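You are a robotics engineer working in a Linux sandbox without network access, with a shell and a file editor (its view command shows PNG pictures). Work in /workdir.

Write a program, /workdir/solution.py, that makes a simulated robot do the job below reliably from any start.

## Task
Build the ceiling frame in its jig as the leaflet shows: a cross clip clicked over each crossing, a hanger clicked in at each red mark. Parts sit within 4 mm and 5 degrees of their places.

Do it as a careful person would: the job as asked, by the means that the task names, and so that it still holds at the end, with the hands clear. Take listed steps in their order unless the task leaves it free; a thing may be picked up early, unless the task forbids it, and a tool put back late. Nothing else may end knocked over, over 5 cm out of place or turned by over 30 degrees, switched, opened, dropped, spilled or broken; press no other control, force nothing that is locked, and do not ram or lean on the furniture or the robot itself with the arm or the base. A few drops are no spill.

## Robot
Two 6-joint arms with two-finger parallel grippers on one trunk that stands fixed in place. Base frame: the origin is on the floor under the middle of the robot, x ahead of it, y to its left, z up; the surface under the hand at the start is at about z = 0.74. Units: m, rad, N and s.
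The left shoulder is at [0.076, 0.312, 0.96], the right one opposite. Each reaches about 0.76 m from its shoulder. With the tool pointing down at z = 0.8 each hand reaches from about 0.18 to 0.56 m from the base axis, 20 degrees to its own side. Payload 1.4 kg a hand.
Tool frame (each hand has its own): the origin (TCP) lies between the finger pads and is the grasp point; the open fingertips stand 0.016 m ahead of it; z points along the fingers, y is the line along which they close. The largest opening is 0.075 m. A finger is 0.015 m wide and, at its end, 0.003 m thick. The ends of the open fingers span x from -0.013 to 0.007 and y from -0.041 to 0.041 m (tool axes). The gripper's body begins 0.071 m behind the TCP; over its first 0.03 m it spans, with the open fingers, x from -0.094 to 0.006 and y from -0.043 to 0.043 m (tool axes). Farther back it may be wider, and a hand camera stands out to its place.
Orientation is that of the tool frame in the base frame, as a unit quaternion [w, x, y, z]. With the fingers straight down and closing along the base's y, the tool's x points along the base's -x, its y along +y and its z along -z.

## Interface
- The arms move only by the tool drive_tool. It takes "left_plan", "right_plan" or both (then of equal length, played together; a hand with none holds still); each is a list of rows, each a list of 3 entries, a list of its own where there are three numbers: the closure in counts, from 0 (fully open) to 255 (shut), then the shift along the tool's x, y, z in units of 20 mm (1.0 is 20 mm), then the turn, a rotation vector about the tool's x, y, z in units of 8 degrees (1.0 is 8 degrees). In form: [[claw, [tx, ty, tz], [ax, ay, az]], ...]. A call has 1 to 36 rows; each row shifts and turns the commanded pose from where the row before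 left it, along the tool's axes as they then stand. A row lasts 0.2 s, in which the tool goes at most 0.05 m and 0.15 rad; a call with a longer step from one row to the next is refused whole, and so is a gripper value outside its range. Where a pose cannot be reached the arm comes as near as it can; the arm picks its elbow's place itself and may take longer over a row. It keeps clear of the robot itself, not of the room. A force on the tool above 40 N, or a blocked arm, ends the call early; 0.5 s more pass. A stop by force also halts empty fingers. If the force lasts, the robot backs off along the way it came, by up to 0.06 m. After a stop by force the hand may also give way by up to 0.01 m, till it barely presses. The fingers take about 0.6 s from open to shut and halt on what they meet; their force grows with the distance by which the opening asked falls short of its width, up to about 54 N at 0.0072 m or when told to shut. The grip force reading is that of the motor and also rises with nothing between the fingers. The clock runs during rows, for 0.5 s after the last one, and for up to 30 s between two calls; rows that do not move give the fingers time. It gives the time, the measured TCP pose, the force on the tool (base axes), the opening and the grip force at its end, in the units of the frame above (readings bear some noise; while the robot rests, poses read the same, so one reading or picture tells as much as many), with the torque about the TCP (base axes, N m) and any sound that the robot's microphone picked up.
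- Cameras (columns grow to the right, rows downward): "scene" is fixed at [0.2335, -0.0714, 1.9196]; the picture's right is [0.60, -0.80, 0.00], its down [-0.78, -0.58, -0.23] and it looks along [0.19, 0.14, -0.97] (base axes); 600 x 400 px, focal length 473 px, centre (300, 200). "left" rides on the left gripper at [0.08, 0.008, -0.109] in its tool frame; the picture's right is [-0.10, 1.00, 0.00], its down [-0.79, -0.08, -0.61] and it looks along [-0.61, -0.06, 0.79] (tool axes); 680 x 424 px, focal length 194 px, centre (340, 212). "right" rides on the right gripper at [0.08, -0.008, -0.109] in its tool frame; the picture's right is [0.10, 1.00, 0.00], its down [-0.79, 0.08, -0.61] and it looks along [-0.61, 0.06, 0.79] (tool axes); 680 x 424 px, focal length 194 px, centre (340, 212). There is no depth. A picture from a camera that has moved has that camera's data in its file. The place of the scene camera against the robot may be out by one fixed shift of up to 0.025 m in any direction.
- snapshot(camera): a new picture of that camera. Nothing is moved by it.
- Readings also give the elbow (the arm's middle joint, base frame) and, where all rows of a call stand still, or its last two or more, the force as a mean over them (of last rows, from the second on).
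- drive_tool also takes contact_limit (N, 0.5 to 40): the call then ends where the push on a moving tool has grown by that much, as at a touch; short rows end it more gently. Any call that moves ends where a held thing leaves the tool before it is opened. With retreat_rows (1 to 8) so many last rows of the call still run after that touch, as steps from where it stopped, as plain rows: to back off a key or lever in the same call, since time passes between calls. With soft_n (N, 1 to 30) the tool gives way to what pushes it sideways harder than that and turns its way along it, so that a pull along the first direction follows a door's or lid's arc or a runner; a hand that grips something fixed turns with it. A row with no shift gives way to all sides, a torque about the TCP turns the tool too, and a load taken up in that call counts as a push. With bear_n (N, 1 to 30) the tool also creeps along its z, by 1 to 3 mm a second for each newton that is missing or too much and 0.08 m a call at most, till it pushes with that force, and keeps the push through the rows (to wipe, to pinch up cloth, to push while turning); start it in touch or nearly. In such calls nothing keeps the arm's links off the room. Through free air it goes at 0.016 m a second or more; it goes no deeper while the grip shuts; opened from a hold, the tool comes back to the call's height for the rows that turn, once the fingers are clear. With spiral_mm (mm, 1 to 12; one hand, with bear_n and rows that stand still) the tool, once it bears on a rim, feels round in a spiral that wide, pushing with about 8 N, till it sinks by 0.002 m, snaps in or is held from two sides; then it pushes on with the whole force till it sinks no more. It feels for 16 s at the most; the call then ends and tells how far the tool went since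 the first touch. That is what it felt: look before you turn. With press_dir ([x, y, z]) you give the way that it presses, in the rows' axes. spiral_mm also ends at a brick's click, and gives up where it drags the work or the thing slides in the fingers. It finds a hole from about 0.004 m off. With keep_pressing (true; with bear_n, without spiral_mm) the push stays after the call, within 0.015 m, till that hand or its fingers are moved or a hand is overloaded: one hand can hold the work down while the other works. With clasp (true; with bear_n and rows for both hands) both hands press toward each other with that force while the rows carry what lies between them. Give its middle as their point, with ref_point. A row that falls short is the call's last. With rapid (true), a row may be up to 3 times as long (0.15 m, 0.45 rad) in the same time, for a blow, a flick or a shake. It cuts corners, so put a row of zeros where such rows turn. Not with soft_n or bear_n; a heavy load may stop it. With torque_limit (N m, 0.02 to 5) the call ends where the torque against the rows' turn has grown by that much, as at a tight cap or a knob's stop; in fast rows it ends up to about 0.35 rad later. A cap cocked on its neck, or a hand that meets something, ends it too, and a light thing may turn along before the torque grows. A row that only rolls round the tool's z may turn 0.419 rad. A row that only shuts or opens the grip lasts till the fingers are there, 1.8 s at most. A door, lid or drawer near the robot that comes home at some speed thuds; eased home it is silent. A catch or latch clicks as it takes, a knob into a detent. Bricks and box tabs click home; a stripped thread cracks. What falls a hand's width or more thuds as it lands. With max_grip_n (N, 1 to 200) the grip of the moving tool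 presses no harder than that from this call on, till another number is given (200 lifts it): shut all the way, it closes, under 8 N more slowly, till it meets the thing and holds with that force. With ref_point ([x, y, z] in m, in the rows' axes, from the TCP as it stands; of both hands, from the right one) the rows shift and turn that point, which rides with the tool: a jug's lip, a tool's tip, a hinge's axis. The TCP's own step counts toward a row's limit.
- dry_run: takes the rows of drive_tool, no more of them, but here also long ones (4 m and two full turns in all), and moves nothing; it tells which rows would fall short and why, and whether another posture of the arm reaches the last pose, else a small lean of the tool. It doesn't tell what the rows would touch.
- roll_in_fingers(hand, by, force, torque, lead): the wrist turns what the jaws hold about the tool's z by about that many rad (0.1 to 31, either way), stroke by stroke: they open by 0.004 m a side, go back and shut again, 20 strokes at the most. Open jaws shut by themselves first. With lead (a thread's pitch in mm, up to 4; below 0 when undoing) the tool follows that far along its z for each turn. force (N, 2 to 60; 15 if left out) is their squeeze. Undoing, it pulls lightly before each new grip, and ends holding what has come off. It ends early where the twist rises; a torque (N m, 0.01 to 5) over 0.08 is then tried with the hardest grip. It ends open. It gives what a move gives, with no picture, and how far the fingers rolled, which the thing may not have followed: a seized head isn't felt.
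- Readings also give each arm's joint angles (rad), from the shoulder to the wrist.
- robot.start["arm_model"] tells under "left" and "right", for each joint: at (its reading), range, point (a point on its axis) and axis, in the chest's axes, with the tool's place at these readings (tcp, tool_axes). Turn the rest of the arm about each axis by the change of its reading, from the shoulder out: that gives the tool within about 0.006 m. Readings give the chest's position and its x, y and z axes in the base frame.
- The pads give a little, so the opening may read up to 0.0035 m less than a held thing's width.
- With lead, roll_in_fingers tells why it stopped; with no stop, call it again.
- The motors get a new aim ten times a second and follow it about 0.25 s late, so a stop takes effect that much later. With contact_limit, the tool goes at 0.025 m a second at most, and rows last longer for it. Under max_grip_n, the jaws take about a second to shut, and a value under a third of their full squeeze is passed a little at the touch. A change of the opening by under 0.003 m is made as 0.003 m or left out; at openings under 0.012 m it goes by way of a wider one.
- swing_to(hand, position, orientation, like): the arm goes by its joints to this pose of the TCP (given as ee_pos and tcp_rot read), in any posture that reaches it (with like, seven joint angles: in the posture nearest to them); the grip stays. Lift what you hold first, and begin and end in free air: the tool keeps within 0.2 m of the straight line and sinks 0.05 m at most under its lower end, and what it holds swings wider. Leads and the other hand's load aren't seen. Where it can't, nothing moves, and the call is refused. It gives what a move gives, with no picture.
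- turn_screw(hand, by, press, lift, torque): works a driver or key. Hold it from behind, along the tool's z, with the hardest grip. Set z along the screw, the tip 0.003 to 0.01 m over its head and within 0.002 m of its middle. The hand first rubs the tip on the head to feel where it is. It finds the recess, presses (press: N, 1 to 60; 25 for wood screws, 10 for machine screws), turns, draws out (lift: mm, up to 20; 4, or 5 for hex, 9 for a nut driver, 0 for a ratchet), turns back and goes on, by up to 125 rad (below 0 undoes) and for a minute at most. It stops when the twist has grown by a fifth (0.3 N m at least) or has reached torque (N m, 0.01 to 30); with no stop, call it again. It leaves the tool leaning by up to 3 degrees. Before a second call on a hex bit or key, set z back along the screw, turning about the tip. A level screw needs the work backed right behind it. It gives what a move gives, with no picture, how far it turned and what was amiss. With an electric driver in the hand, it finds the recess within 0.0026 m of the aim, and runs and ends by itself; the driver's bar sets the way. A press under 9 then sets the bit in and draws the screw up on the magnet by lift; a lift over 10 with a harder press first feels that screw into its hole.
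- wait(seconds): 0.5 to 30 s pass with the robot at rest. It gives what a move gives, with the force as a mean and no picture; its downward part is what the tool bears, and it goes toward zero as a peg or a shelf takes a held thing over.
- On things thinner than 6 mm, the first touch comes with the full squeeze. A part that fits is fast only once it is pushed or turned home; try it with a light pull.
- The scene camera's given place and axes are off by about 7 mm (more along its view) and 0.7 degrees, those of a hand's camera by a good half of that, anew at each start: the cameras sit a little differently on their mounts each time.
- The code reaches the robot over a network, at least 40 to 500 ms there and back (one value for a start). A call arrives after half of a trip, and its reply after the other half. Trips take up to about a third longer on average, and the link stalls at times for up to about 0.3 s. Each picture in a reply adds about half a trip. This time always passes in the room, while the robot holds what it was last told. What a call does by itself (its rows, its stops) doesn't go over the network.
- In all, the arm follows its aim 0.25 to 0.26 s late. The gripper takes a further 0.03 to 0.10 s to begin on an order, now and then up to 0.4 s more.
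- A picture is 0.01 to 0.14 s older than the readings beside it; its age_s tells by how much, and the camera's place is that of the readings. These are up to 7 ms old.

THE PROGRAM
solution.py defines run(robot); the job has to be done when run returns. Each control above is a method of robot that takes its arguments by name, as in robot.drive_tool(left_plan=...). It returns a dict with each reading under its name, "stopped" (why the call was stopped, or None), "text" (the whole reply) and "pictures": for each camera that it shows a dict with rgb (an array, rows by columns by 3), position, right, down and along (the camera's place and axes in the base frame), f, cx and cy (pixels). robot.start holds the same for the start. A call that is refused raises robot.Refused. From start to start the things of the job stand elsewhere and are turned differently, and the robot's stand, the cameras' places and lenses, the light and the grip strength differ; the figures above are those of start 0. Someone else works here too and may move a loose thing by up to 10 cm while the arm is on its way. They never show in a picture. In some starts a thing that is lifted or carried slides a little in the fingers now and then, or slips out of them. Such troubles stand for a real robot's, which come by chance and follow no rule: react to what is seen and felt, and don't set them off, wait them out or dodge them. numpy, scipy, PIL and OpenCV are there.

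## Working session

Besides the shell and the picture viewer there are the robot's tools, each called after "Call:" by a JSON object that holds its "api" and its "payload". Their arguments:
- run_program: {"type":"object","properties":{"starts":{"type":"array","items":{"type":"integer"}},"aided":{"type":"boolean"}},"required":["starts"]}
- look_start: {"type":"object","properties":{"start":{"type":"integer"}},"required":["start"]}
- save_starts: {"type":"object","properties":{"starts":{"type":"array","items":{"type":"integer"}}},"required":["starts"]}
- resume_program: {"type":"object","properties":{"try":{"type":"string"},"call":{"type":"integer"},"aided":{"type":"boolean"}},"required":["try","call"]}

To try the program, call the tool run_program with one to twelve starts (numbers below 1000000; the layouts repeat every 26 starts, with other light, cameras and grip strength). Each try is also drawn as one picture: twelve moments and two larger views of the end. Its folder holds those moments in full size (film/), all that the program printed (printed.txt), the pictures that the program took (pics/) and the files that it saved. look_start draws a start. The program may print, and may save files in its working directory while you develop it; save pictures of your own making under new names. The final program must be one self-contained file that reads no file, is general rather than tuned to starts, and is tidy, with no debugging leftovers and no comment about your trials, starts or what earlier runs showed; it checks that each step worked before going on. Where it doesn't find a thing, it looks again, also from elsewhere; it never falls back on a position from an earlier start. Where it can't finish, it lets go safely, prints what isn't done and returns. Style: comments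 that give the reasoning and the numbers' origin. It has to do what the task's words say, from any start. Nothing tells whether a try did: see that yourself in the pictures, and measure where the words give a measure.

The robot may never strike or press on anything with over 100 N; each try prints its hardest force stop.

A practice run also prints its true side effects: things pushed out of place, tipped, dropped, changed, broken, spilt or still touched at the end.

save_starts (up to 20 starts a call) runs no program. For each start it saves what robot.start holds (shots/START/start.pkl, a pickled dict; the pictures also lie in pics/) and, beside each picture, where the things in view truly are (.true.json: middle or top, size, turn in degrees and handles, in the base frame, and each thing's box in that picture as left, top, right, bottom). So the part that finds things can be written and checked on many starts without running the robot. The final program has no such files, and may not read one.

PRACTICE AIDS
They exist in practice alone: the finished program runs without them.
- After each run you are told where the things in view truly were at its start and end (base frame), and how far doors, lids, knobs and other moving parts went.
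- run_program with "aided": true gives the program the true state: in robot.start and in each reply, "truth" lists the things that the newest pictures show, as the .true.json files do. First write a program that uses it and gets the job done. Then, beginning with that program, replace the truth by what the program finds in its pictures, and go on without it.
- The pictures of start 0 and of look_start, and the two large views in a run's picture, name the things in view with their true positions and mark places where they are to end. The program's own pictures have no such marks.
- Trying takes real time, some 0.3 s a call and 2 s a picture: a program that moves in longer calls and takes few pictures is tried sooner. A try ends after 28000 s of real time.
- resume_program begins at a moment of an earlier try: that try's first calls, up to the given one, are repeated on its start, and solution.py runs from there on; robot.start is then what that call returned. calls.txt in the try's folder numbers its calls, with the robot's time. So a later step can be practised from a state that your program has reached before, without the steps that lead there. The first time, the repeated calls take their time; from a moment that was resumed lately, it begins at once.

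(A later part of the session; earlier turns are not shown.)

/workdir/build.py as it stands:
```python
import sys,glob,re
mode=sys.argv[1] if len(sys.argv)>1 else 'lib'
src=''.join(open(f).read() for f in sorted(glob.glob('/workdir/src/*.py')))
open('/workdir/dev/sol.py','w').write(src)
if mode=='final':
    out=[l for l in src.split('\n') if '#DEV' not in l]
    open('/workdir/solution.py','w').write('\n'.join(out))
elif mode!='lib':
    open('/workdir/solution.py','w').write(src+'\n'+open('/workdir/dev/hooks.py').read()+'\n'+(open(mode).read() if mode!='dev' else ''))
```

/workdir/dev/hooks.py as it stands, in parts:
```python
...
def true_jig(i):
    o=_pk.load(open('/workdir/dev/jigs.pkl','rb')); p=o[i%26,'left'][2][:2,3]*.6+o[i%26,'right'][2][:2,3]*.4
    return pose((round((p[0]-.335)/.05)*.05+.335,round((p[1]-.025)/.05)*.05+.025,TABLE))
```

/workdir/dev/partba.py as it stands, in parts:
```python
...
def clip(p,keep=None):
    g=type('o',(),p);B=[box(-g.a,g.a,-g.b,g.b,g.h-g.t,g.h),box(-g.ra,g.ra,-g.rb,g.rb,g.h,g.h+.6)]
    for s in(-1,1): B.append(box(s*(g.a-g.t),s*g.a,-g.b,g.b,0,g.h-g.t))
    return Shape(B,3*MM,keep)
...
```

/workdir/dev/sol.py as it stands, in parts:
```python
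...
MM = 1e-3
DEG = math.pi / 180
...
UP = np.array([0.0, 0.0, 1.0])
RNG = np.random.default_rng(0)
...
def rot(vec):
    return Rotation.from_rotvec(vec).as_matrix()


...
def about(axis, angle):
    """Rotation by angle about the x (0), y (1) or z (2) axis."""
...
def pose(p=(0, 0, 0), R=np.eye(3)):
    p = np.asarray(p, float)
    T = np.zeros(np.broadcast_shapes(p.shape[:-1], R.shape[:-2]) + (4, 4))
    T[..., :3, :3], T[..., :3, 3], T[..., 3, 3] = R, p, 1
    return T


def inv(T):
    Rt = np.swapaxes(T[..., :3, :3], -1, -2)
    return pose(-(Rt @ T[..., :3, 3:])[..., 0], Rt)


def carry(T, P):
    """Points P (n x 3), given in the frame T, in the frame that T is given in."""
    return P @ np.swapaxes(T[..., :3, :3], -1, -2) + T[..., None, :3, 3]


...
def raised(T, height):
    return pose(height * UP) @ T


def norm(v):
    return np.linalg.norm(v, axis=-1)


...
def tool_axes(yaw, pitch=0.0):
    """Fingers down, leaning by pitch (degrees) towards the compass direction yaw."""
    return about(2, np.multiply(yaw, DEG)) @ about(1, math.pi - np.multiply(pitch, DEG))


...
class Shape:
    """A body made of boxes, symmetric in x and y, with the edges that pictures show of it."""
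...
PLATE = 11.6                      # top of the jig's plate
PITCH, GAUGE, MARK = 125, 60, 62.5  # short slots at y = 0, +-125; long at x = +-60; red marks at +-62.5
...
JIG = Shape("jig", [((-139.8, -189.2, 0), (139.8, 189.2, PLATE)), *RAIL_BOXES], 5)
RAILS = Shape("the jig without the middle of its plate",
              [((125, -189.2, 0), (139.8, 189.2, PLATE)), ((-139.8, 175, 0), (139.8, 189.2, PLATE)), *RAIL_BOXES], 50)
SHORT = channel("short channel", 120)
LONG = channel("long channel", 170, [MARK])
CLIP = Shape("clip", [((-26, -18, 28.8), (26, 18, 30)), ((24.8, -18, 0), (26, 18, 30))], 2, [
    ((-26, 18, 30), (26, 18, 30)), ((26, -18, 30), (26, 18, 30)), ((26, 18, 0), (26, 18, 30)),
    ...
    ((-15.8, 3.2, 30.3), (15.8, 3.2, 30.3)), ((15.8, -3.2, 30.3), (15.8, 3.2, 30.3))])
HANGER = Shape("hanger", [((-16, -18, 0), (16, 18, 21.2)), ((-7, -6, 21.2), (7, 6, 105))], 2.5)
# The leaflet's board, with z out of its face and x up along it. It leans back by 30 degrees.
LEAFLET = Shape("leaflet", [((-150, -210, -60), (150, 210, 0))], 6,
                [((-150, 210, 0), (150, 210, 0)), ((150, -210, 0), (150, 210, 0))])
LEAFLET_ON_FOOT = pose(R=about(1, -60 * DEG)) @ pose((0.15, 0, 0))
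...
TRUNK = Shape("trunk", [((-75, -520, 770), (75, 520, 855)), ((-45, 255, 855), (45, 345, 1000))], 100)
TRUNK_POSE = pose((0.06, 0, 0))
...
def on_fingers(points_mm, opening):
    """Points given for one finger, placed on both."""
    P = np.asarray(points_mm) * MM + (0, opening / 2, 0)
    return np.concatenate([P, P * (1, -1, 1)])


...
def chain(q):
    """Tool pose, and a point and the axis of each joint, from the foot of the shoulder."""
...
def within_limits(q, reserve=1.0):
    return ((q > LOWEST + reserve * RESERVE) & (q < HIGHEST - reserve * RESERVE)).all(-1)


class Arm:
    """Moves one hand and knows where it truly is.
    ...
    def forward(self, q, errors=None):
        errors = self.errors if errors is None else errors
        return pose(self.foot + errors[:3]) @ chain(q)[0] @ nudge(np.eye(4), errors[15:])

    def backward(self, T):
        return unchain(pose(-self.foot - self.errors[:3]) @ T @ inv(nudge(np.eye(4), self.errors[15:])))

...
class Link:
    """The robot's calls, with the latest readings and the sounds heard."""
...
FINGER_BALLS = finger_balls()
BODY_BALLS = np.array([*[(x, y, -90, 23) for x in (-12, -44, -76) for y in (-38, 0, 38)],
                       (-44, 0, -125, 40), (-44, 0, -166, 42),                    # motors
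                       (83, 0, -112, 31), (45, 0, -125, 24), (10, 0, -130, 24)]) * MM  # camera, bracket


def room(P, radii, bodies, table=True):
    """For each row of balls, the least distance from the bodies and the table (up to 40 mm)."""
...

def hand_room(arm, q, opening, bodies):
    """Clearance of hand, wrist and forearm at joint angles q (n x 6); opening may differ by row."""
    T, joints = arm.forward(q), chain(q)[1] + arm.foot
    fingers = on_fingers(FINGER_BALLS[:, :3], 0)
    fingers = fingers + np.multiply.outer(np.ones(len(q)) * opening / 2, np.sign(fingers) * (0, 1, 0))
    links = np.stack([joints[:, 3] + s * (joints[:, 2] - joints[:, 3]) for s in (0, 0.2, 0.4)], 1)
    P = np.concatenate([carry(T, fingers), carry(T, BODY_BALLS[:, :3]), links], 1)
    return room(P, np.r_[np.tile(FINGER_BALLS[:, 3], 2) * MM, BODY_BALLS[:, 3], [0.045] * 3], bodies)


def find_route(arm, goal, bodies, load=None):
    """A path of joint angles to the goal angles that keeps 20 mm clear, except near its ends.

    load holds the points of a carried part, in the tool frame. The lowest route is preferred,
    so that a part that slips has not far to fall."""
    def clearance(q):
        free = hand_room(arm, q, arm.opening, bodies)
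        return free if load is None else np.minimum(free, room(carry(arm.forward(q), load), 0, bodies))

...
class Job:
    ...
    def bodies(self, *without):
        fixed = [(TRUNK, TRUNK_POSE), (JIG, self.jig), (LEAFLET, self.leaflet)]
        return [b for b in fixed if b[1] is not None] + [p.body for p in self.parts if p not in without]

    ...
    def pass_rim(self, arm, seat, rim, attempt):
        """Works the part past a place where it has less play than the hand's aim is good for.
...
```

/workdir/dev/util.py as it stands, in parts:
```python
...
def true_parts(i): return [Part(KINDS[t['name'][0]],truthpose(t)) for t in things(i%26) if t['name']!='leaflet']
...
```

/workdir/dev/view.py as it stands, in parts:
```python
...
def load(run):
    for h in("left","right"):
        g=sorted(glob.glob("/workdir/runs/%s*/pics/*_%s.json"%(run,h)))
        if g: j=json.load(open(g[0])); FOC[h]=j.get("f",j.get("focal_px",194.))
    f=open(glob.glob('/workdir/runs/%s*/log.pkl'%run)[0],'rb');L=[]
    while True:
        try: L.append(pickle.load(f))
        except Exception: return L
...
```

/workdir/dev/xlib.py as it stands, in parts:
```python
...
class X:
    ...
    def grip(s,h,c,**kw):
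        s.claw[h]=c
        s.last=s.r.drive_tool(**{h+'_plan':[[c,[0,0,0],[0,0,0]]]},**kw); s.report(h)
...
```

View /workdir/v/a.png

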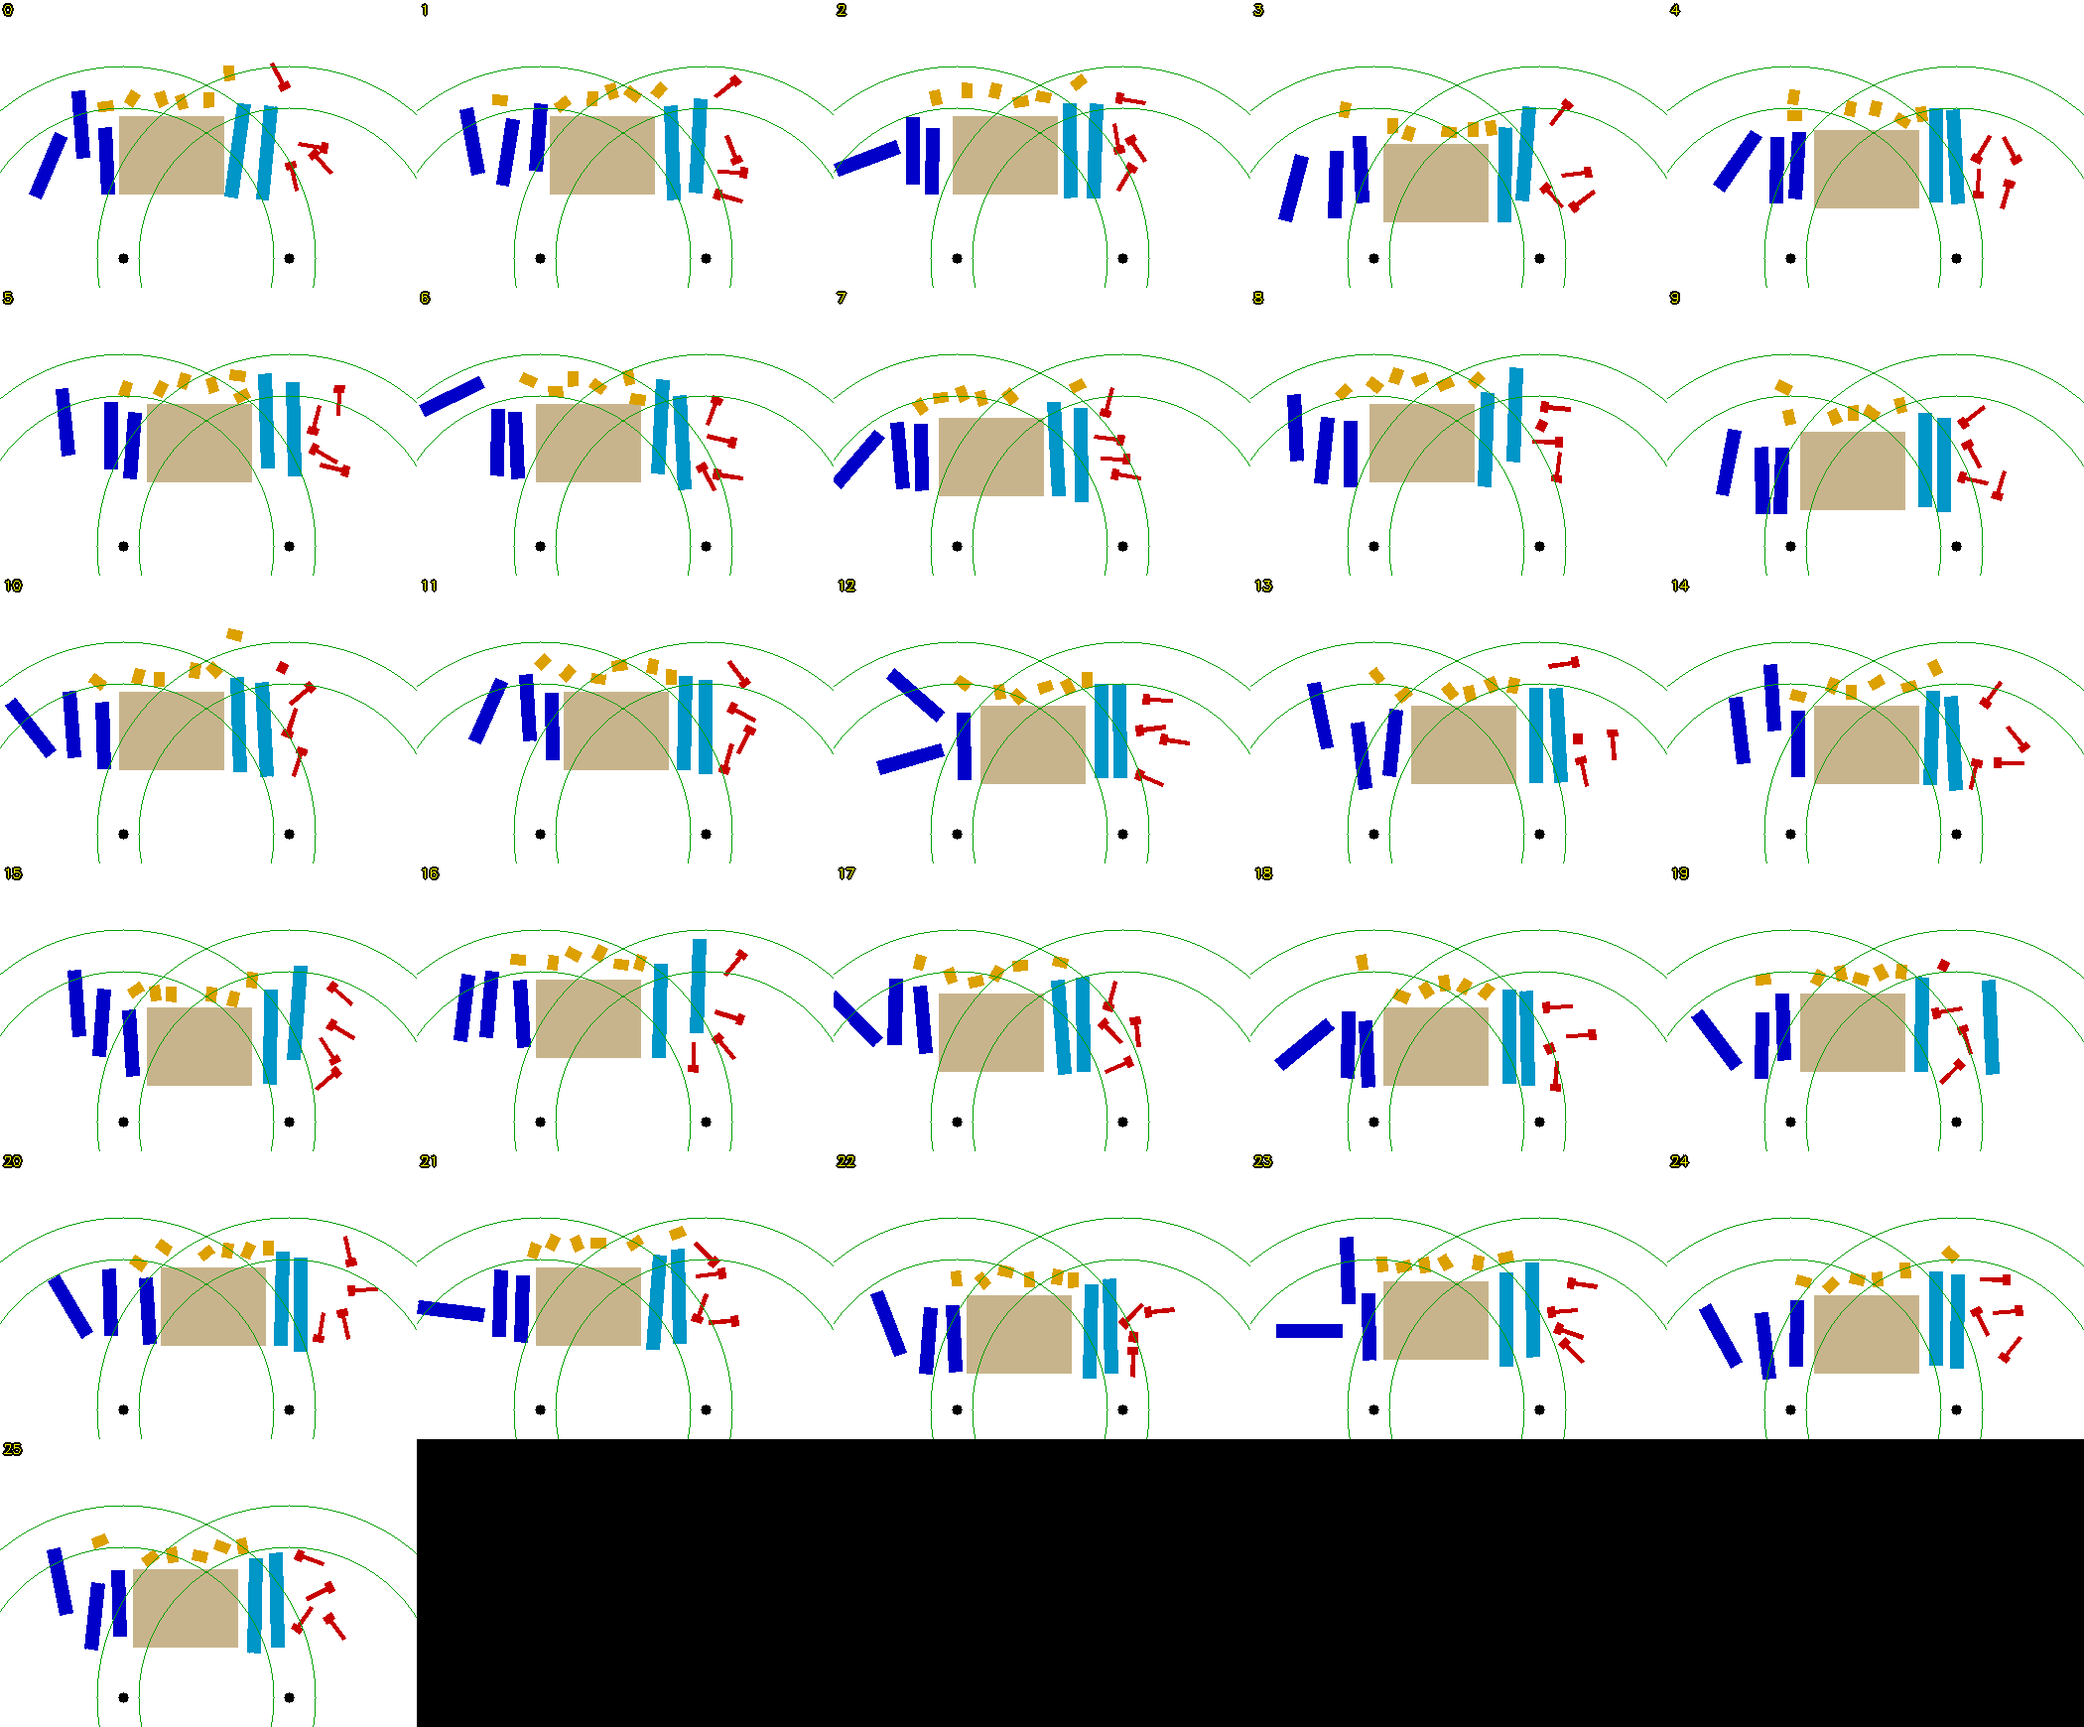

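```bash
cd /workdir && cp -r src /workdir/dev/src_ctx3 && ls runs/014_start18 runs/014_start18/film | head -50; grep -n "==" runs/014_start18/printed.txt | head -30; grep -n -B3 -A6 "left the tool" runs/014_start15/printed.txt | cut -c1-220 | head -40
```

```text
runs/014_start18:
calls.txt
ck103.pkl
ck122.pkl
ck155.pkl
ck171.pkl
ck195.pkl
ck209.pkl
ck221.pkl
ck248.pkl
ck275.pkl
ck37.pkl
ck60.pkl
ck82.pkl
film
film.png
log.pkl
pics
printed.txt
solution.py

runs/014_start18/film:
00_0s.png
01_29s.png
02_56s.png
03_86s.png
04_110s.png
05_149s.png
06_205s.png
07_258s.png
08_320s.png
09_404s.png
10_502s.png
11_613s.png
1:== call 37 t 59 real 130: surveyed
10:== call 60 t 96 real 214: placed True
18:== call 82 t 133 real 307: placed True
26:== call 103 t 171 real 406: placed True
33:== call 122 t 204 real 492: placed True
51:== call 155 t 259 real 658: placed True
55:== call 171 t 288 real 730: aimed
78:== call 195 t 331 real 887: placed True
82:== call 209 t 353 real 955: aimed
93:== call 221 t 375 real 1042: placed True
98:== call 248 t 422 real 1115: aimed
127:== call 275 t 480 real 1294: placed True
1-== call 37 t 64 real 123: surveyed
2-picked short channel left lean 1 0.83 0.0465 grasp off [ 2.86  0.21 -0.91 -0.03 -0.37 -0.02]
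3:   [48] stopped in row 16 (left hand): the held thing left the tool; the commanded pose is now the measured one
4:TROUBLE stopped in row 16 (left hand): the held thing left the tool; the commanded pose is now the measured one
```

```bash
cd /workdir/dev && cat > t_drop.py <<'E'
from view import *
L=load('014_start15'); calls=[r for r in L if r[0]=='call']
for i,r in enumerate(calls):
    if r[4].get('stopped'):
        for c in calls[i-4:i+4]:
            o=c[4]; print(c[1],c[2],{k:(len(v) if isinstance(v,list) else v) for k,v in c[3].items()},o.get('t'),o.get('left_ee_pos'),o.get('left_opening'),o.get('right_ee_pos'),o.get('right_opening'),o.get('stopped'))
        print(r[4]['text'][:300]); print(r[4].keys())
E
python t_drop.py; tail -30 ../runs/014_start15/printed.txt | cut -c1-200
```

```text
44 drive_tool {'left_plan': 5} 77.1 [0.344, 0.2736, 0.7595] 0.0709 [0.301, -0.4737, 0.9331] 0.075 None
45 drive_tool {'left_plan': 1} 79.1 [0.3445, 0.2734, 0.7591] 0.0465 [0.3009, -0.4737, 0.9331] 0.075 None
46 drive_tool {'left_plan': 2} 80.3 [0.3409, 0.2743, 0.7888] 0.0465 [0.3009, -0.4737, 0.9331] 0.075 None
47 snapshot {'camera': 'left'} None None None None None None
48 drive_tool {'left_plan': 16} 85.2 [0.3356, 0.0172, 0.7986] 0.0 [0.3008, -0.4734, 0.9329] 0.075 stopped in row 16 (left hand): the held thing left the tool; the commanded pose is now the measured one
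49 drive_tool {'left_plan': 1} 86.6 [0.3353, 0.0171, 0.7987] 0.075 [0.3007, -0.4738, 0.9329] 0.075 None
50 drive_tool {'left_plan': 5} 88.4 [0.3325, 0.018, 0.8448] 0.075 [0.3007, -0.4738, 0.9329] 0.075 None
t: 85.2
left_ee_pos: [0.3356, 0.0172, 0.7986]
left_tcp_rot: [0.011, -0.009, 1.0, -0.021]
left_force: [1.4, -1.2, -0.2]
left_torque: [-0.04, -0.01, 0.02]
left_opening: 0.0
left_gripper_force: 43.8
left_joint angles: [0.717, 0.717, 0.0, 1.588, 0.792, 1.555, 0.737]
left_elbow: [0.206, 0.173, 1.1589]
ri
dict_keys(['stopped', 'text', 't', 'left_ee_pos', 'left_tcp_rot', 'left_force', 'left_torque', 'left_opening', 'left_gripper_force', 'left_joint angles', 'left_elbow', 'right_ee_pos', 'right_tcp_rot', 'right_force', 'right_torque', 'right_opening', 'right_gripper_force', 'right_joint angles', 'right_elbow', "left joints allow a turn about the tool's z of", 'chest position', 'chest axes', 'stopped in row 16 (left hand)', 'truth'])
== call 37 t 64 real 123: surveyed
picked short channel left lean 1 0.83 0.0465 grasp off [ 2.86  0.21 -0.91 -0.03 -0.37 -0.02]
   [48] stopped in row 16 (left hand): the held thing left the tool; the commanded pose is now the measured one
TROUBLE stopped in row 16 (left hand): the held thing left the tool; the commanded pose is now the measured one
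```

```bash
cd /workdir/dev && cat > t_drop.py <<'E'
from view import *
L=load('014_start15'); calls=[r for r in L if r[0]=='call']
for c in calls[-5:]:
    print(c[1],c[2],[ (t['centre'],t['yaw'],t['tilt']) for t in c[4].get('truth',[]) if 'short' in t['name']])
print(true_jig(15)[:3,3]); print(calls[-3][4]['text'])
E
python t_drop.py; ls ../runs/014_start15/film ../runs/014_start15/pics | tail -30
```

```text
46 drive_tool [([0.344, 0.274, 0.778], 3.0, 1), ([0.421, 0.38, 0.749], -4.0, 0), ([0.492, 0.47, 0.749], -176.0, 0)]
47 snapshot [([0.344, 0.274, 0.778], 3.0, 1), ([0.421, 0.38, 0.749], -4.0, 0), ([0.492, 0.47, 0.749], -176.0, 0)]
48 drive_tool [([0.341, 0.023, 0.767], -1.0, 3), ([0.421, 0.38, 0.749], -4.0, 0), ([0.492, 0.47, 0.749], -176.0, 0)]
49 drive_tool [([0.341, 0.023, 0.767], -1.0, 3), ([0.421, 0.38, 0.749], -4.0, 0), ([0.492, 0.47, 0.749], -176.0, 0)]
50 drive_tool [([0.341, 0.023, 0.767], -1.0, 3), ([0.421, 0.38, 0.749], -4.0, 0), ([0.492, 0.47, 0.749], -176.0, 0)]
[0.34 0.03 0.74]
t: 85.2
left_ee_pos: [0.3356, 0.0172, 0.7986]
left_tcp_rot: [0.011, -0.009, 1.0, -0.021]
left_force: [1.4, -1.2, -0.2]
left_torque: [-0.04, -0.01, 0.02]
left_opening: 0.0
left_gripper_force: 43.8
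left_joint angles: [0.717, 0.717, 0.0, 1.588, 0.792, 1.555, 0.737]
left_elbow: [0.206, 0.173, 1.1589]
right_ee_pos: [0.3008, -0.4734, 0.9329]
right_tcp_rot: [0.021, 0.326, 0.945, -0.004]
right_force: [0.2, 0.2, -0.2]
right_torque: [0.01, -0.02, -0.01]
right_opening: 0.075
right_gripper_force: 0.0
right_joint angles: [-0.63, 0.236, 0.0, 1.742, 1.122, 1.567, 0.033]
right_elbow: [0.1259, -0.348, 1.217]
left joints allow a turn about the tool's z of: [2.967, -1.222]
chest position: [0.0001, 0.0, 0.9599]
chest axes: [[1.0, 0.0, 0.0], [0.0, 1.0, 0.0], [0.0, 0.0, 1.0]]
stopped in row 16 (left hand): the held thing left the tool; the commanded pose is now the measured one
019_left.json
019_left.png
021_left.json
021_left.png
024_left.json
024_left.png
026_right.json
026_right.png
029_right.json
029_right.png
031_right.json
031_right.png
034_right.json
034_right.png
036_right.json
036_right.png
039_right.json
039_right.png
041_right.json
041_right.png
044_right.json
044_right.png
046_right.json
046_right.png
050_left.json
050_left.png
053_left.json
053_left.png
059_left.json
059_left.png
```

View /workdir/runs/014_start15/film.png

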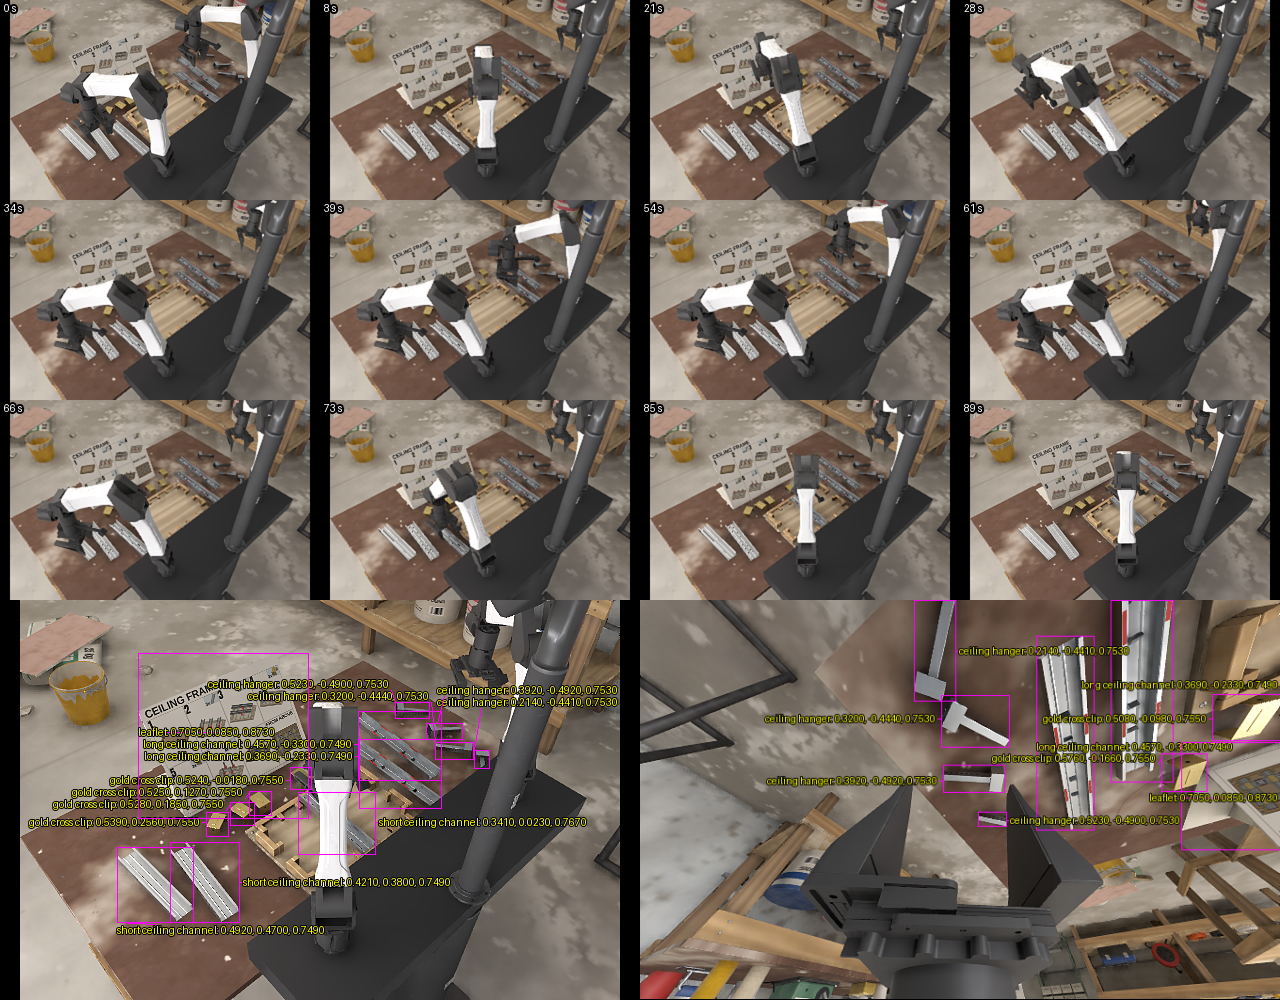

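```bash
cd /workdir && python - <<'E'
import re
p='src/b_models.py'; s=open(p).read()
a=s.index('CLIP = Shape('); b=s.index('HANGER = Shape(')
s=s[:a]+'''# A U of sheet metal with a rib on top. The bends are round, so the top looks a little small.
CLIP = Shape("clip", [((-25, -17.6, 27.7), (25, 17.6, 28.6)), ((24.6, -17.9, 0), (24.8, 17.9, 27.7))], 2, [
    ((-25, 17.6, 28.6), (25, 17.6, 28.6)), ((25, -17.6, 28.6), (25, 17.6, 28.6)),
    ((24.7, 18, 0), (24.7, 18, 27)), ((24.7, -18, 0), (24.7, 18, 0)),
    ((-15.5, 3.6, 29.4), (15.5, 3.6, 29.4)), ((15.5, -3.6, 29.4), (15.5, 3.6, 29.4))])
'''+s[b:]
open(p,'w').write(s)
E
cat > src/f_plan.py <<'E'


# ---------------------------------------------------------------------------------------------
# Which hand takes which part how, and where it is set down in between if it needs a new grip.
# ---------------------------------------------------------------------------------------------

PAD = np.array([-1, 0, 7.5]) * MM  # the spot of the pads that is laid on a part, 8 mm from the tip
LIFT = 35 * MM                     # a part is first lifted straight up by this much
REGRIP = 1.5                       # cost of setting a part down, against that of awkward grips
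HALF_TURN = pose(R=about(2, math.pi))   # every part looks the same after this


def backed(tools, distance):
    """Tool poses drawn back along the fingers."""
    return tools @ pose(-np.multiply.outer(distance, UP))


def lean(tools):
    return np.arccos(np.clip(-tools[..., 2, 2], -1, 1))


class Kind:
    """A sort of part: its shape, the ways to hold it and the ways it can lie on a flat top."""

    def __init__(self, shape, grips, rests, steepest, rims, clicks):
        """grips: (closing axis, width, spot, skew, cost). A skewed grip is not square to the part:
        it reaches farther, but serves only to fetch the part. steepest: the tool's largest lean
        at the seat. rims: (height over the seat, sideways reach in x and y, dip in x and y) of
        each narrow place on the way in, see Job.pass_rim."""
        self.shape, self.steepest, self.clicks = shape, steepest * DEG, clicks
        self.rims = [[np.multiply(value, MM) for value in rim] for rim in rims]
        self.rests = []
        for turn in np.multiply(rests, DEG):
            T = pose(-rot(turn) @ shape.middle, rot(turn))
            self.rests.append(raised(T, -carry(T, shape.points)[:, 2].min()))
        found = [(about(2, skewed * DEG) @ about(axis, turn) @ tool_axes(yaw), spot, width, skewed, cost)
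                 for axis, width, spot, skewed, cost in grips
                 for yaw in ((90, -90), (0, 180))[axis] for turn in np.arange(0, 360, 7.5) * DEG]
        R, spots, widths, skews, costs = map(np.array, zip(*found))
        grasps, widths = pose(spots * MM - R @ PAD, R), widths * MM             # tool in part frame
        own = [(shape, np.eye(4))]
        hand = hand_balls(grasps, widths + 8 * MM)
        over_table = np.array([room(carry(rest, hand), HAND_RADII, []) for rest in self.rests])
        keep = (room(hand, HAND_RADII, own, table=False) > 1.5 * MM) & (over_table > 1.5 * MM).any(0)
        self.grasps, self.widths, self.costs, self.square = grasps[keep], widths[keep], costs[keep], skews[keep] == 0
        self.on_rest = over_table[:, keep] > 1.5 * MM
        # How far the hand must draw back until even the shut fingers would be clear of the part.
        ways = np.arange(10, 100, 5) * MM
        touch = [room(hand_balls(backed(self.grasps, way), 0), HAND_RADII, own, table=False) < 2 * MM for way in ways]
        self.depths = (ways[:, None] * touch).max(0) + 5 * MM


def channel_kind(shape):
    grips = [(1, 47, (x, 0, 11.5), 0, (x / 60) ** 2) for x in range(-80, 81, 20)]
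    return Kind(shape, grips, [(0, 0, 0)], 45, [(10, (3, 3), (4, 3))], clicks=False)


SHORTS, LONGS = channel_kind(SHORT), channel_kind(LONG)
# A clip goes on over the long channel's lips first, and then between those of the short one.
CLIPS = Kind(CLIP, [(0, 52, (0, 0, 21), 0, 0), (1, 36, (0, 0, 26.5), 0, 0.2),
                    *[(0, 52, (0, y, z), 0, 1) for y, z in ((9, 15), (-9, 15), (0, 9))],
                    *[(1, 36, (x, 0, 16), 0, 1) for x in (-23, 23)],
                    *[(0, 57, (0, 0, 21), a, 0.8) for a in (-15, 15)], *[(1, 42, (0, 0, 26.5), a, 0.8) for a in (-15, 15)]],
             [(0, 0, 0), (90, 0, 0), (0, 90, 0), (180, 0, 0)], 35,
             [(27.7, (2.5, 0), (-3, 0)), (9.7, (0, 2.5), (0, 2.5))], clicks=True)
# A hanger is held by its stem. Lying, it rests on the edge of its foot and on the stem's end.
# It goes in between the lips first, and then between the two tabs on the channel's floor.
HANGERS = Kind(HANGER, [(axis, width, (o * axis, o * (1 - axis), z), 0, abs(o) / 30 + (z - 55) ** 2 / 4000)
                        for axis, width in ((0, 14), (1, 12)) for o in (-3, 0, 3) for z in (45, 60, 75, 90)],
               [(0, 0, 0), (0, 96, 0), (98, 0, 0)], 25,
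               [(16.7, (0, 2.5), (0, 2.5)), (5, (2.5, 0), (2, 0))], clicks=True)


class Part:
    def __init__(self, kind, T):
        self.kind, self.pose = kind, T
        self.seat = None          # the seat that it has been put in

    @property
    def body(self):
        return self.kind.shape, self.pose


def strain(arm, tools, reserve=1.0):
    """How awkward tool poses are for an arm; infinite if it can't take them."""
    q = arm.backward(tools)
    cost = (lean(tools) / (60 * DEG)) ** 2 + 4 * np.maximum(1.0 - q[..., 2], 0) ** 2
    cost += np.maximum(np.abs(q[..., 5]) - 1.5, 0) + np.maximum(np.abs(q[..., 3:5]).max(-1) - 1.1, 0)
    return np.where(within_limits(q, reserve) & (lean(tools) < 91 * DEG), cost, np.inf)


def hold_costs(arm, tools, widths, depths, bodies, reserve=1.0):
    """The same, given that the open hand must fit in, draw back and lift among these bodies."""
    cost = strain(arm, tools, reserve)
    widths, depths = np.broadcast_to(widths, cost.shape), np.broadcast_to(depths, cost.shape)
    for stop in (tools, raised(tools, LIFT), backed(tools, depths / 2), backed(tools, depths + 10 * MM)):
        ok = np.isfinite(cost)
        if ok.any():
            q = arm.backward(stop[ok])
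            free = hand_room(arm, q, widths[ok] + 8 * MM, bodies)
            fits = within_limits(q, reserve / 2) & (free > (2 * reserve - 1) * 1.5 * MM)
            cost[ok] += np.where(fits, np.maximum(1 - free / (3.5 * MM), 0) * 0.3, np.inf)
    return cost


def seat_costs(arm, kind, seats, grasps, widths, depths, bodies, reserve=1.0):
    """For each grasp, the cost of the best seat and that seat's pose."""
    poses = np.array([S @ turn for S in seats for turn in (np.eye(4), HALF_TURN)])
    slant = lean(poses[:, None] @ grasps)
    cost = np.full(slant.shape, np.inf)
    for k, S in enumerate(poses):
        ok = slant[k] < kind.steepest + (1 - reserve) * 10 * DEG
        cost[k, ok] = hold_costs(arm, S @ grasps[ok], widths[ok], depths[ok], bodies, reserve)
    cost += (slant / kind.steepest) ** 2
    return cost.min(0), poses[cost.argmin(0)]


class Plan:
    """The cheapest way to get one part of a kind into one of some seats.

    Every grasp of every arm has a cost to go: that of seating the part with it, or of setting
    the part down somewhere and going on from there with a new grasp, up to three times."""

    def __init__(self, arms, jig, kind, seats, bodies):
        self.arms, self.jig, self.kind, self.seats, self.bodies = arms, jig, kind, seats, bodies
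        self.finish = np.array([seat_costs(arm, kind, seats, kind.grasps, kind.widths, kind.depths, bodies)[0]
                                for arm in arms]) + np.where(kind.square, 0, np.inf)
        self.places = None

    def picks(self, T, bodies):
        """Per arm and grasp, the cost of taking a part that lies at T."""
        kind = self.kind
        return np.array([hold_costs(arm, T @ kind.grasps, kind.widths, kind.depths, bodies) for arm in self.arms])

    def find_places(self):
        """Draws free places on the table and on the jig's plate. Their costs leave out the
        neighbours until a place comes into question."""
        kind, count = self.kind, 4000
        rest = RNG.integers(-len(kind.rests), min(3, len(kind.rests)), count).clip(0)
        # The table's near edge lies 0.17 m before the jig's middle.
        xy = RNG.uniform((-0.13, -0.5), (0.25, 0.5), (count, 2))
        z = (np.abs(xy) < JIG.hi[:2]).all(1) * PLATE * MM
        places = self.jig @ pose(np.c_[xy, z], about(2, RNG.uniform(0, 2 * math.pi, count))) @ np.array(kind.rests)[rest]
        P = carry(places, kind.shape.points[::max(1, len(kind.shape.points) // 60)])
        free = room(P, 0, [(RAILS if shape is JIG else shape, T) for shape, T in self.bodies], table=False)
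        ok = np.nonzero((free > 15 * MM) & (carry(inv(self.jig), P)[..., 0].min(1) > -0.15))[0][:700]
        self.places, self.checked = places[ok], np.zeros(len(ok), bool)
        self.tolls = REGRIP + 0.5 * (1 - free[ok] / 0.04)
        self.holds = np.full((len(ok), *self.finish.shape), np.inf, np.float32)
        for k, usable in enumerate(kind.on_rest[rest[ok]]):
            self.holds[k][:, usable] = [strain(arm, self.places[k] @ kind.grasps[usable]) for arm in self.arms]

    def solve(self, first):
        """first(to_go, onward) gives a cost and the place where its way first stops, if it does.
        The places on that way are checked, until the best way has only checked ones."""
        if self.places is None:
            self.find_places()
        for _ in range(80):
            to_go = self.finish + self.kind.costs
            for _ in range(3):
                onward = (self.holds + to_go.astype(np.float32)).min((1, 2)) + self.tolls
                via = self.holds + onward[:, None, None].astype(np.float32)
                to_go = np.minimum(self.finish, via.min(0)) + self.kind.costs
            result, k = first(to_go, onward, via)
            for _ in range(3):
                if k is None or not self.checked[k]:
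                    break
                arm, grasp = np.unravel_index((self.holds[k] + to_go).argmin(), to_go.shape)
                k = self.next_place(via, arm, grasp)
            if k is None or self.checked[k]:
                return result
            self.holds[k] = np.maximum(self.holds[k], self.picks(self.places[k], self.bodies))
            self.checked[k] = True
        return None

    def next_place(self, via, arm, grasp):
        k = via[:, arm, grasp].argmin()
        return k if via[k, arm, grasp] < self.finish[arm, grasp] else None

    def choose(self, parts, bodies_without):
        """The part to take next, with the arm and the index of the grasp; None if there is none."""
        starts = np.array([self.picks(part.pose, bodies_without(part)) for part in parts])

        def first(to_go, onward=None, via=None):
            total = starts + to_go
            part, arm, grasp = np.unravel_index(total.argmin(), total.shape)
            if np.isinf(total.min()):
                return None, None
            return (parts[part], self.arms[arm], grasp), None if via is None else self.next_place(via, arm, grasp)

        direct = self.finish + self.kind.costs
        return first(direct)[0] if (starts + direct).min() < REGRIP + 1 else self.solve(first)

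    def destination(self, arm, grasp, index):
        """Where a part goes that is held much as with the kind's grasp of this index: its pose
        there, and whether that is a seat."""
        kind, one = self.kind, slice(index, index + 1)
        (cost,), (seat,) = seat_costs(arm, kind, self.seats, grasp[None], kind.widths[one], kind.depths[one], self.bodies, 0.5)
        cost += 0 if kind.square[index] else np.inf
        if cost < REGRIP + 1:
            return seat, True
        if self.places is None:
            self.find_places()
        puts = hold_costs(arm, self.places @ grasp, kind.widths[one], kind.depths[one], self.bodies, 0.7)

        def first(to_go, onward, via):
            k = (puts + onward).argmin()
            if puts[k] + onward[k] < cost:
                return (self.places[k], False), k
            return (seat, True) if np.isfinite(cost) else None, None

        return self.solve(first)


def seat_at(x, y, z, yaw):
    return pose(np.array([x, y, z]) * MM, about(2, yaw * DEG))


# The leaflet's steps 2 to 6, with the seats in the jig's frame. The far hangers go in first:
# standing, they would be in the hand's way.
STEPS = [(SHORTS, [seat_at(0, y, PLATE, 0) for y in (-PITCH, 0, PITCH)]),
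         (LONGS, [seat_at(x, 0, PLATE + 18, 90) for x in (-GAUGE, GAUGE)]),
         *[(CLIPS, [seat_at(x, y, PLATE + 36 - 27.7, 0) for y in (-PITCH, 0, PITCH)]) for x in (-GAUGE, GAUGE)],
         *[(HANGERS, [seat_at(x, y, PLATE + 19.3, 90) for y in (-MARK, MARK)]) for x in (GAUGE, -GAUGE)]]
E
python - <<'E'
p='/workdir/src/e_room.py'; s=open(p).read()
a=s.index('def hand_room('); b=s.index('def find_route(')
s=s[:a]+'''def hand_balls(tools, opening):
    """Centres of the hand's balls at a row of tool poses; opening may differ by row."""
    fingers = on_fingers(FINGER_BALLS[:, :3], 0)
    fingers = fingers + np.multiply.outer(np.ones(len(tools)) * opening / 2, np.sign(fingers) * (0, 1, 0))
    return np.concatenate([carry(tools, fingers), carry(tools, BODY_BALLS[:, :3])], 1)


def hand_room(arm, q, opening, bodies):
    """Clearance of hand, wrist and forearm at joint angles q (n x 6)."""
    joints = chain(q)[1] + arm.foot
    links = np.stack([joints[:, 3] + s * (joints[:, 2] - joints[:, 3]) for s in (0, 0.2, 0.4)], 1)
    return room(np.concatenate([hand_balls(arm.forward(q), opening), links], 1), np.r_[HAND_RADII, [0.045] * 3], bodies)


'''+s[b:]
s=s.replace('''# camera, bracket

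''','''# camera, bracket
HAND_RADII = np.r_[np.tile(FINGER_BALLS[:, 3], 2) * MM, BODY_BALLS[:, 3]]

''')
open(p,'w').write(s)
E
python build.py && cat > dev/t_plan.py <<'E'
import time; t0=time.time()
from util import *
import sol
print('import %.1f'%(time.time()-t0),[len(k.grasps) for k in (SHORTS,LONGS,CLIPS,HANGERS)])
class R: start=pickle.load(open('/workdir/shots/0/start.pkl','rb'))
link=Link(R); arms=[Arm(link,h) for h in('left','right')]
for i in (map(int,sys.argv[1:]) if len(sys.argv)>1 else range(26)):
    J=true_jig(i); parts=true_parts(i); t0=time.time()
    fixed=[(JIG,J),(TRUNK,TRUNK_POSE),(LEAFLET,J@pose((0.28,0,0))@LEAFLET_ON_FOOT)]
    bw=lambda *ps: fixed+[p.body for p in parts if p not in ps]
    out=[]
    for kind,seats in STEPS:
        seats=[J@s for s in seats]; n=0
        while seats and n<10:
            n+=1; loose=[p for p in parts if p.kind is kind and p.seat is None]
            pl=Plan(arms,J,kind,seats,bw()); c=pl.choose(loose,bw) if loose else None
            if c is None:
                out.append('!!%s%s'%(kind.shape.name[:2],[np.round(p.pose[:2,3],2).tolist() for p in loose])); break
            p,a,g=c; l0=lean(p.pose@kind.grasps[g])/DEG
            d=pl.destination(a,kind.grasps[g],g)
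            if d is None: out.append('!!dest'); break
            T,final=d
            out.append('%s%s%d%s%s%d'%(kind.shape.name[0],a.hand[0].upper(),l0,'' if kind.square[g] else '*','>' if final else '~' if T[2,2]>.9 else '_',lean(T@kind.grasps[g])/DEG))
            p.pose=T
            if final: p.seat=T; seats=[s for s in seats if norm(s[:3,3]-T[:3,3])>.01]
    print(i,J[:2,3],len(parts),'%.0fs'%(time.time()-t0),len(out),' '.join(out),flush=True)
E
cd dev; export OMP_NUM_THREADS=1 OPENBLAS_NUM_THREADS=1; (timeout 550 python t_plan.py 0 1 2 3 4 5 > /tmp/p1 &  timeout 550 python t_plan.py 6 7 8 9 10 11 > /tmp/p2; wait); cat /tmp/p1 /tmp/p2
```

```text
import 0.5 [0, 0, 0, 0]
import 0.5 [0, 0, 0, 0]Traceback (most recent call last):
  File "/workdir/dev/t_plan.py", line 16, in <module>
    pl=Plan(arms,J,kind,seats,bw()); c=pl.choose(loose,bw) if loose else None
                                       ~~~~~~~~~^^^^^^^^^^
  File "/workdir/dev/sol.py", line 941, in choose
    return first(direct)[0] if (starts + direct).min() < REGRIP + 1 else self.solve(first)
                               ~~~~~~~~~~~~~~~~~~~~~^^
    return umr_minimum(a, axis, None, out, keepdims, initial, where)
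ValueError: zero-size array to reduction operation minimum which has no identity
Traceback (most recent call last):
  File "/workdir/dev/t_plan.py", line 16, in <module>
    pl=Plan(arms,J,kind,seats,bw()); c=pl.choose(loose,bw) if loose else None
                                       ~~~~~~~~~^^^^^^^^^^
  File "/workdir/dev/sol.py", line 941, in choose
    return first(direct)[0] if (starts + direct).min() < REGRIP + 1 else self.solve(first)
                               ~~~~~~~~~~~~~~~~~~~~~^^
ValueError: zero-size array to reduction operation minimum which has no identity
```

```bash
cd /workdir && sed -i 's/room(carry(rest, hand), HAND_RADII, \[\])/room(carry(raised(rest, TABLE), hand), HAND_RADII, [])/' src/f_plan.py && python build.py && cd dev; export OMP_NUM_THREADS=1 OPENBLAS_NUM_THREADS=1; (timeout 550 python t_plan.py 0 1 2 3 4 5 > /tmp/p1 &  timeout 550 python t_plan.py 6 7 8 9 10 11 > /tmp/p2; wait); cat /tmp/p1 /tmp/p2
```

```text
import 0.9 [208, 202, 509, 1135]
0 [0.44 0.12] 15 12s 18 sL0>0 sL7>7 sL14>14 lR14>14 lR37>37 cL22>22 cL30>30 cL30>30 cL37*~37 cL0>0 !!cl[[0.64, -0.01], [0.73, -0.08]] hR28~67 hL0>0 hR43~52 hL14>14 hR36~59 hR7>7 !!ha[[0.68, -0.29]]
1 [0.44 0.08] 15 17s 23 sL0>0 sL7>7 sL14>14 lR7>7 lR30>30 cL30>30 cL30>30 cL30*~30 cL0>0 cR45~45 cR7>7 cR52~52 cL22>22 !!cl[[0.67, 0.04]] hR28~67 hL0>0 hR43~52 hL14>14 hR43~52 hR0>0 hR6_5 hL43~52 hL0>0
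2 [0.44 0.12] 15 17s 22 sL0>0 sL7>7 sL7>7 lR14>14 lL22>22 cL30>30 cL30>30 cL37*~37 cL0>0 cR45~45 cL7>7 cR52*~52 cL14>14 !!cl[[0.63, 0.07]] hR43~52 hL14>14 hR43~52 hL14>14 hR1_1 hL43~52 hL0>0 !!ha[[0.64, -0.28]]
3 [0.34 0.08] 15 15s 19 sL0>0 sL7>7 sL7>7 lR0>0 lR7>7 cL0>0 cL0>0 cL14>14 cR7>7 cR14>14 cL22>22 hR43~52 hR7>7 hR36~59 hL7>7 hR36~59 hR0>0 hR36~59 hR7>7
4 [0.39 0.03] 15 20s 24 sL0>0 sL7>7 sL14>14 lR0>0 lR7>7 cL14>14 cR22>22 cR22>22 cL30>30 cL30>30 cR37*~37 cR0>0 hR1_1 hR43~52 hR7>7 hR1_1 hR35~59 hL0>0 hR1_1 hR35~59 hR0>0 hR1_1 hR35~59 hL0>0
5 [0.44 0.03] 15 13s 18 sL0>0 sL7>7 sL22>22 lR0>0 lR22>22 cR22>22 cL22>22 cL30>30 !!cl[[0.66, 0.08], [0.65, -0.02], [0.68, -0.11]] hR43~52 hR14>14 hR20~75 hL7>7 hR36~59 hR0>0 hR1_1 hR35~59 hL0>0
import 0.9 [208, 202, 509, 1135]
6 [0.44 0.12] 15 16s 20 sL0>0 sL7>7 !!sh[[0.6, 0.62]] lR14>14 lR37>37 cL22>22 cR30>30 cL37>37 cL37*~37 cL0>0 !!cl[[0.67, 0.18], [0.67, -0.02]] hR43~52 hL7>7 hR43~52 hL14>14 hR36~59 hR7>7 hR1_1 hL43~52 hL0>0
7 [0.39 0.18] 15 14s 21 sL0>0 sL7>7 sL7>7 lL7>7 lL22>22 cL7>7 cL22>22 cL7>7 cL22>22 cL30>30 cR37~37 cL0>0 hR43~52 hL0>0 hR36~59 hL0>0 hR36~59 hL0>0 hR16_16 hL43~52 hL0>0
8 [0.44 0.12] 15 15s 20 sL0>0 sL7>7 sL14>14 lR14>14 lR37>37 cL30>30 cL30>30 cL37>37 cR45~45 cL7>7 !!cl[[0.67, 0.13], [0.65, 0.04]] hR0~0 hL7>7 hR43~52 hL14>14 hR28~67 hR7>7 hR1_1 hL43~52 hL0>0
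9 [0.34 0.08] 15 15s 20 sL0>0 sL7>7 sL7>7 lR0>0 lR7>7 cL0>0 cL7>7 cL7>7 cL22>22 cR22>22 cL30>30 hR36~59 hR7>7 hR28~67 hL0>0 hR36~59 hR0>0 hR1_1 hR43~52 hL0>0
10 [0.44 0.12] 15 15s 20 sL0>0 sL7>7 sL14>14 lR14>14 lR37>37 cL22>22 cL22>22 cL22>22 cR45~45 cL14>14 !!cl[[0.66, 0.04], [0.78, -0.1]] hR37~37 hL7>7 hR43~52 hL14>14 hR28~67 hR7>7 hR6_5 hL43~52 hL0>0
11 [0.44 0.03] 15 14s 21 sL0>0 sL7>7 sL22>22 lR0>0 lR22>22 cR30>30 cL30>30 cL30>30 cL45~45 cL0>0 !!cl[[0.67, 0.01], [0.67, -0.11]] hR43~52 hR14>14 hR1_1 hL43~52 hL7>7 hR28~67 hR0>0 hR39_39 hR35~59 hL0>0
```

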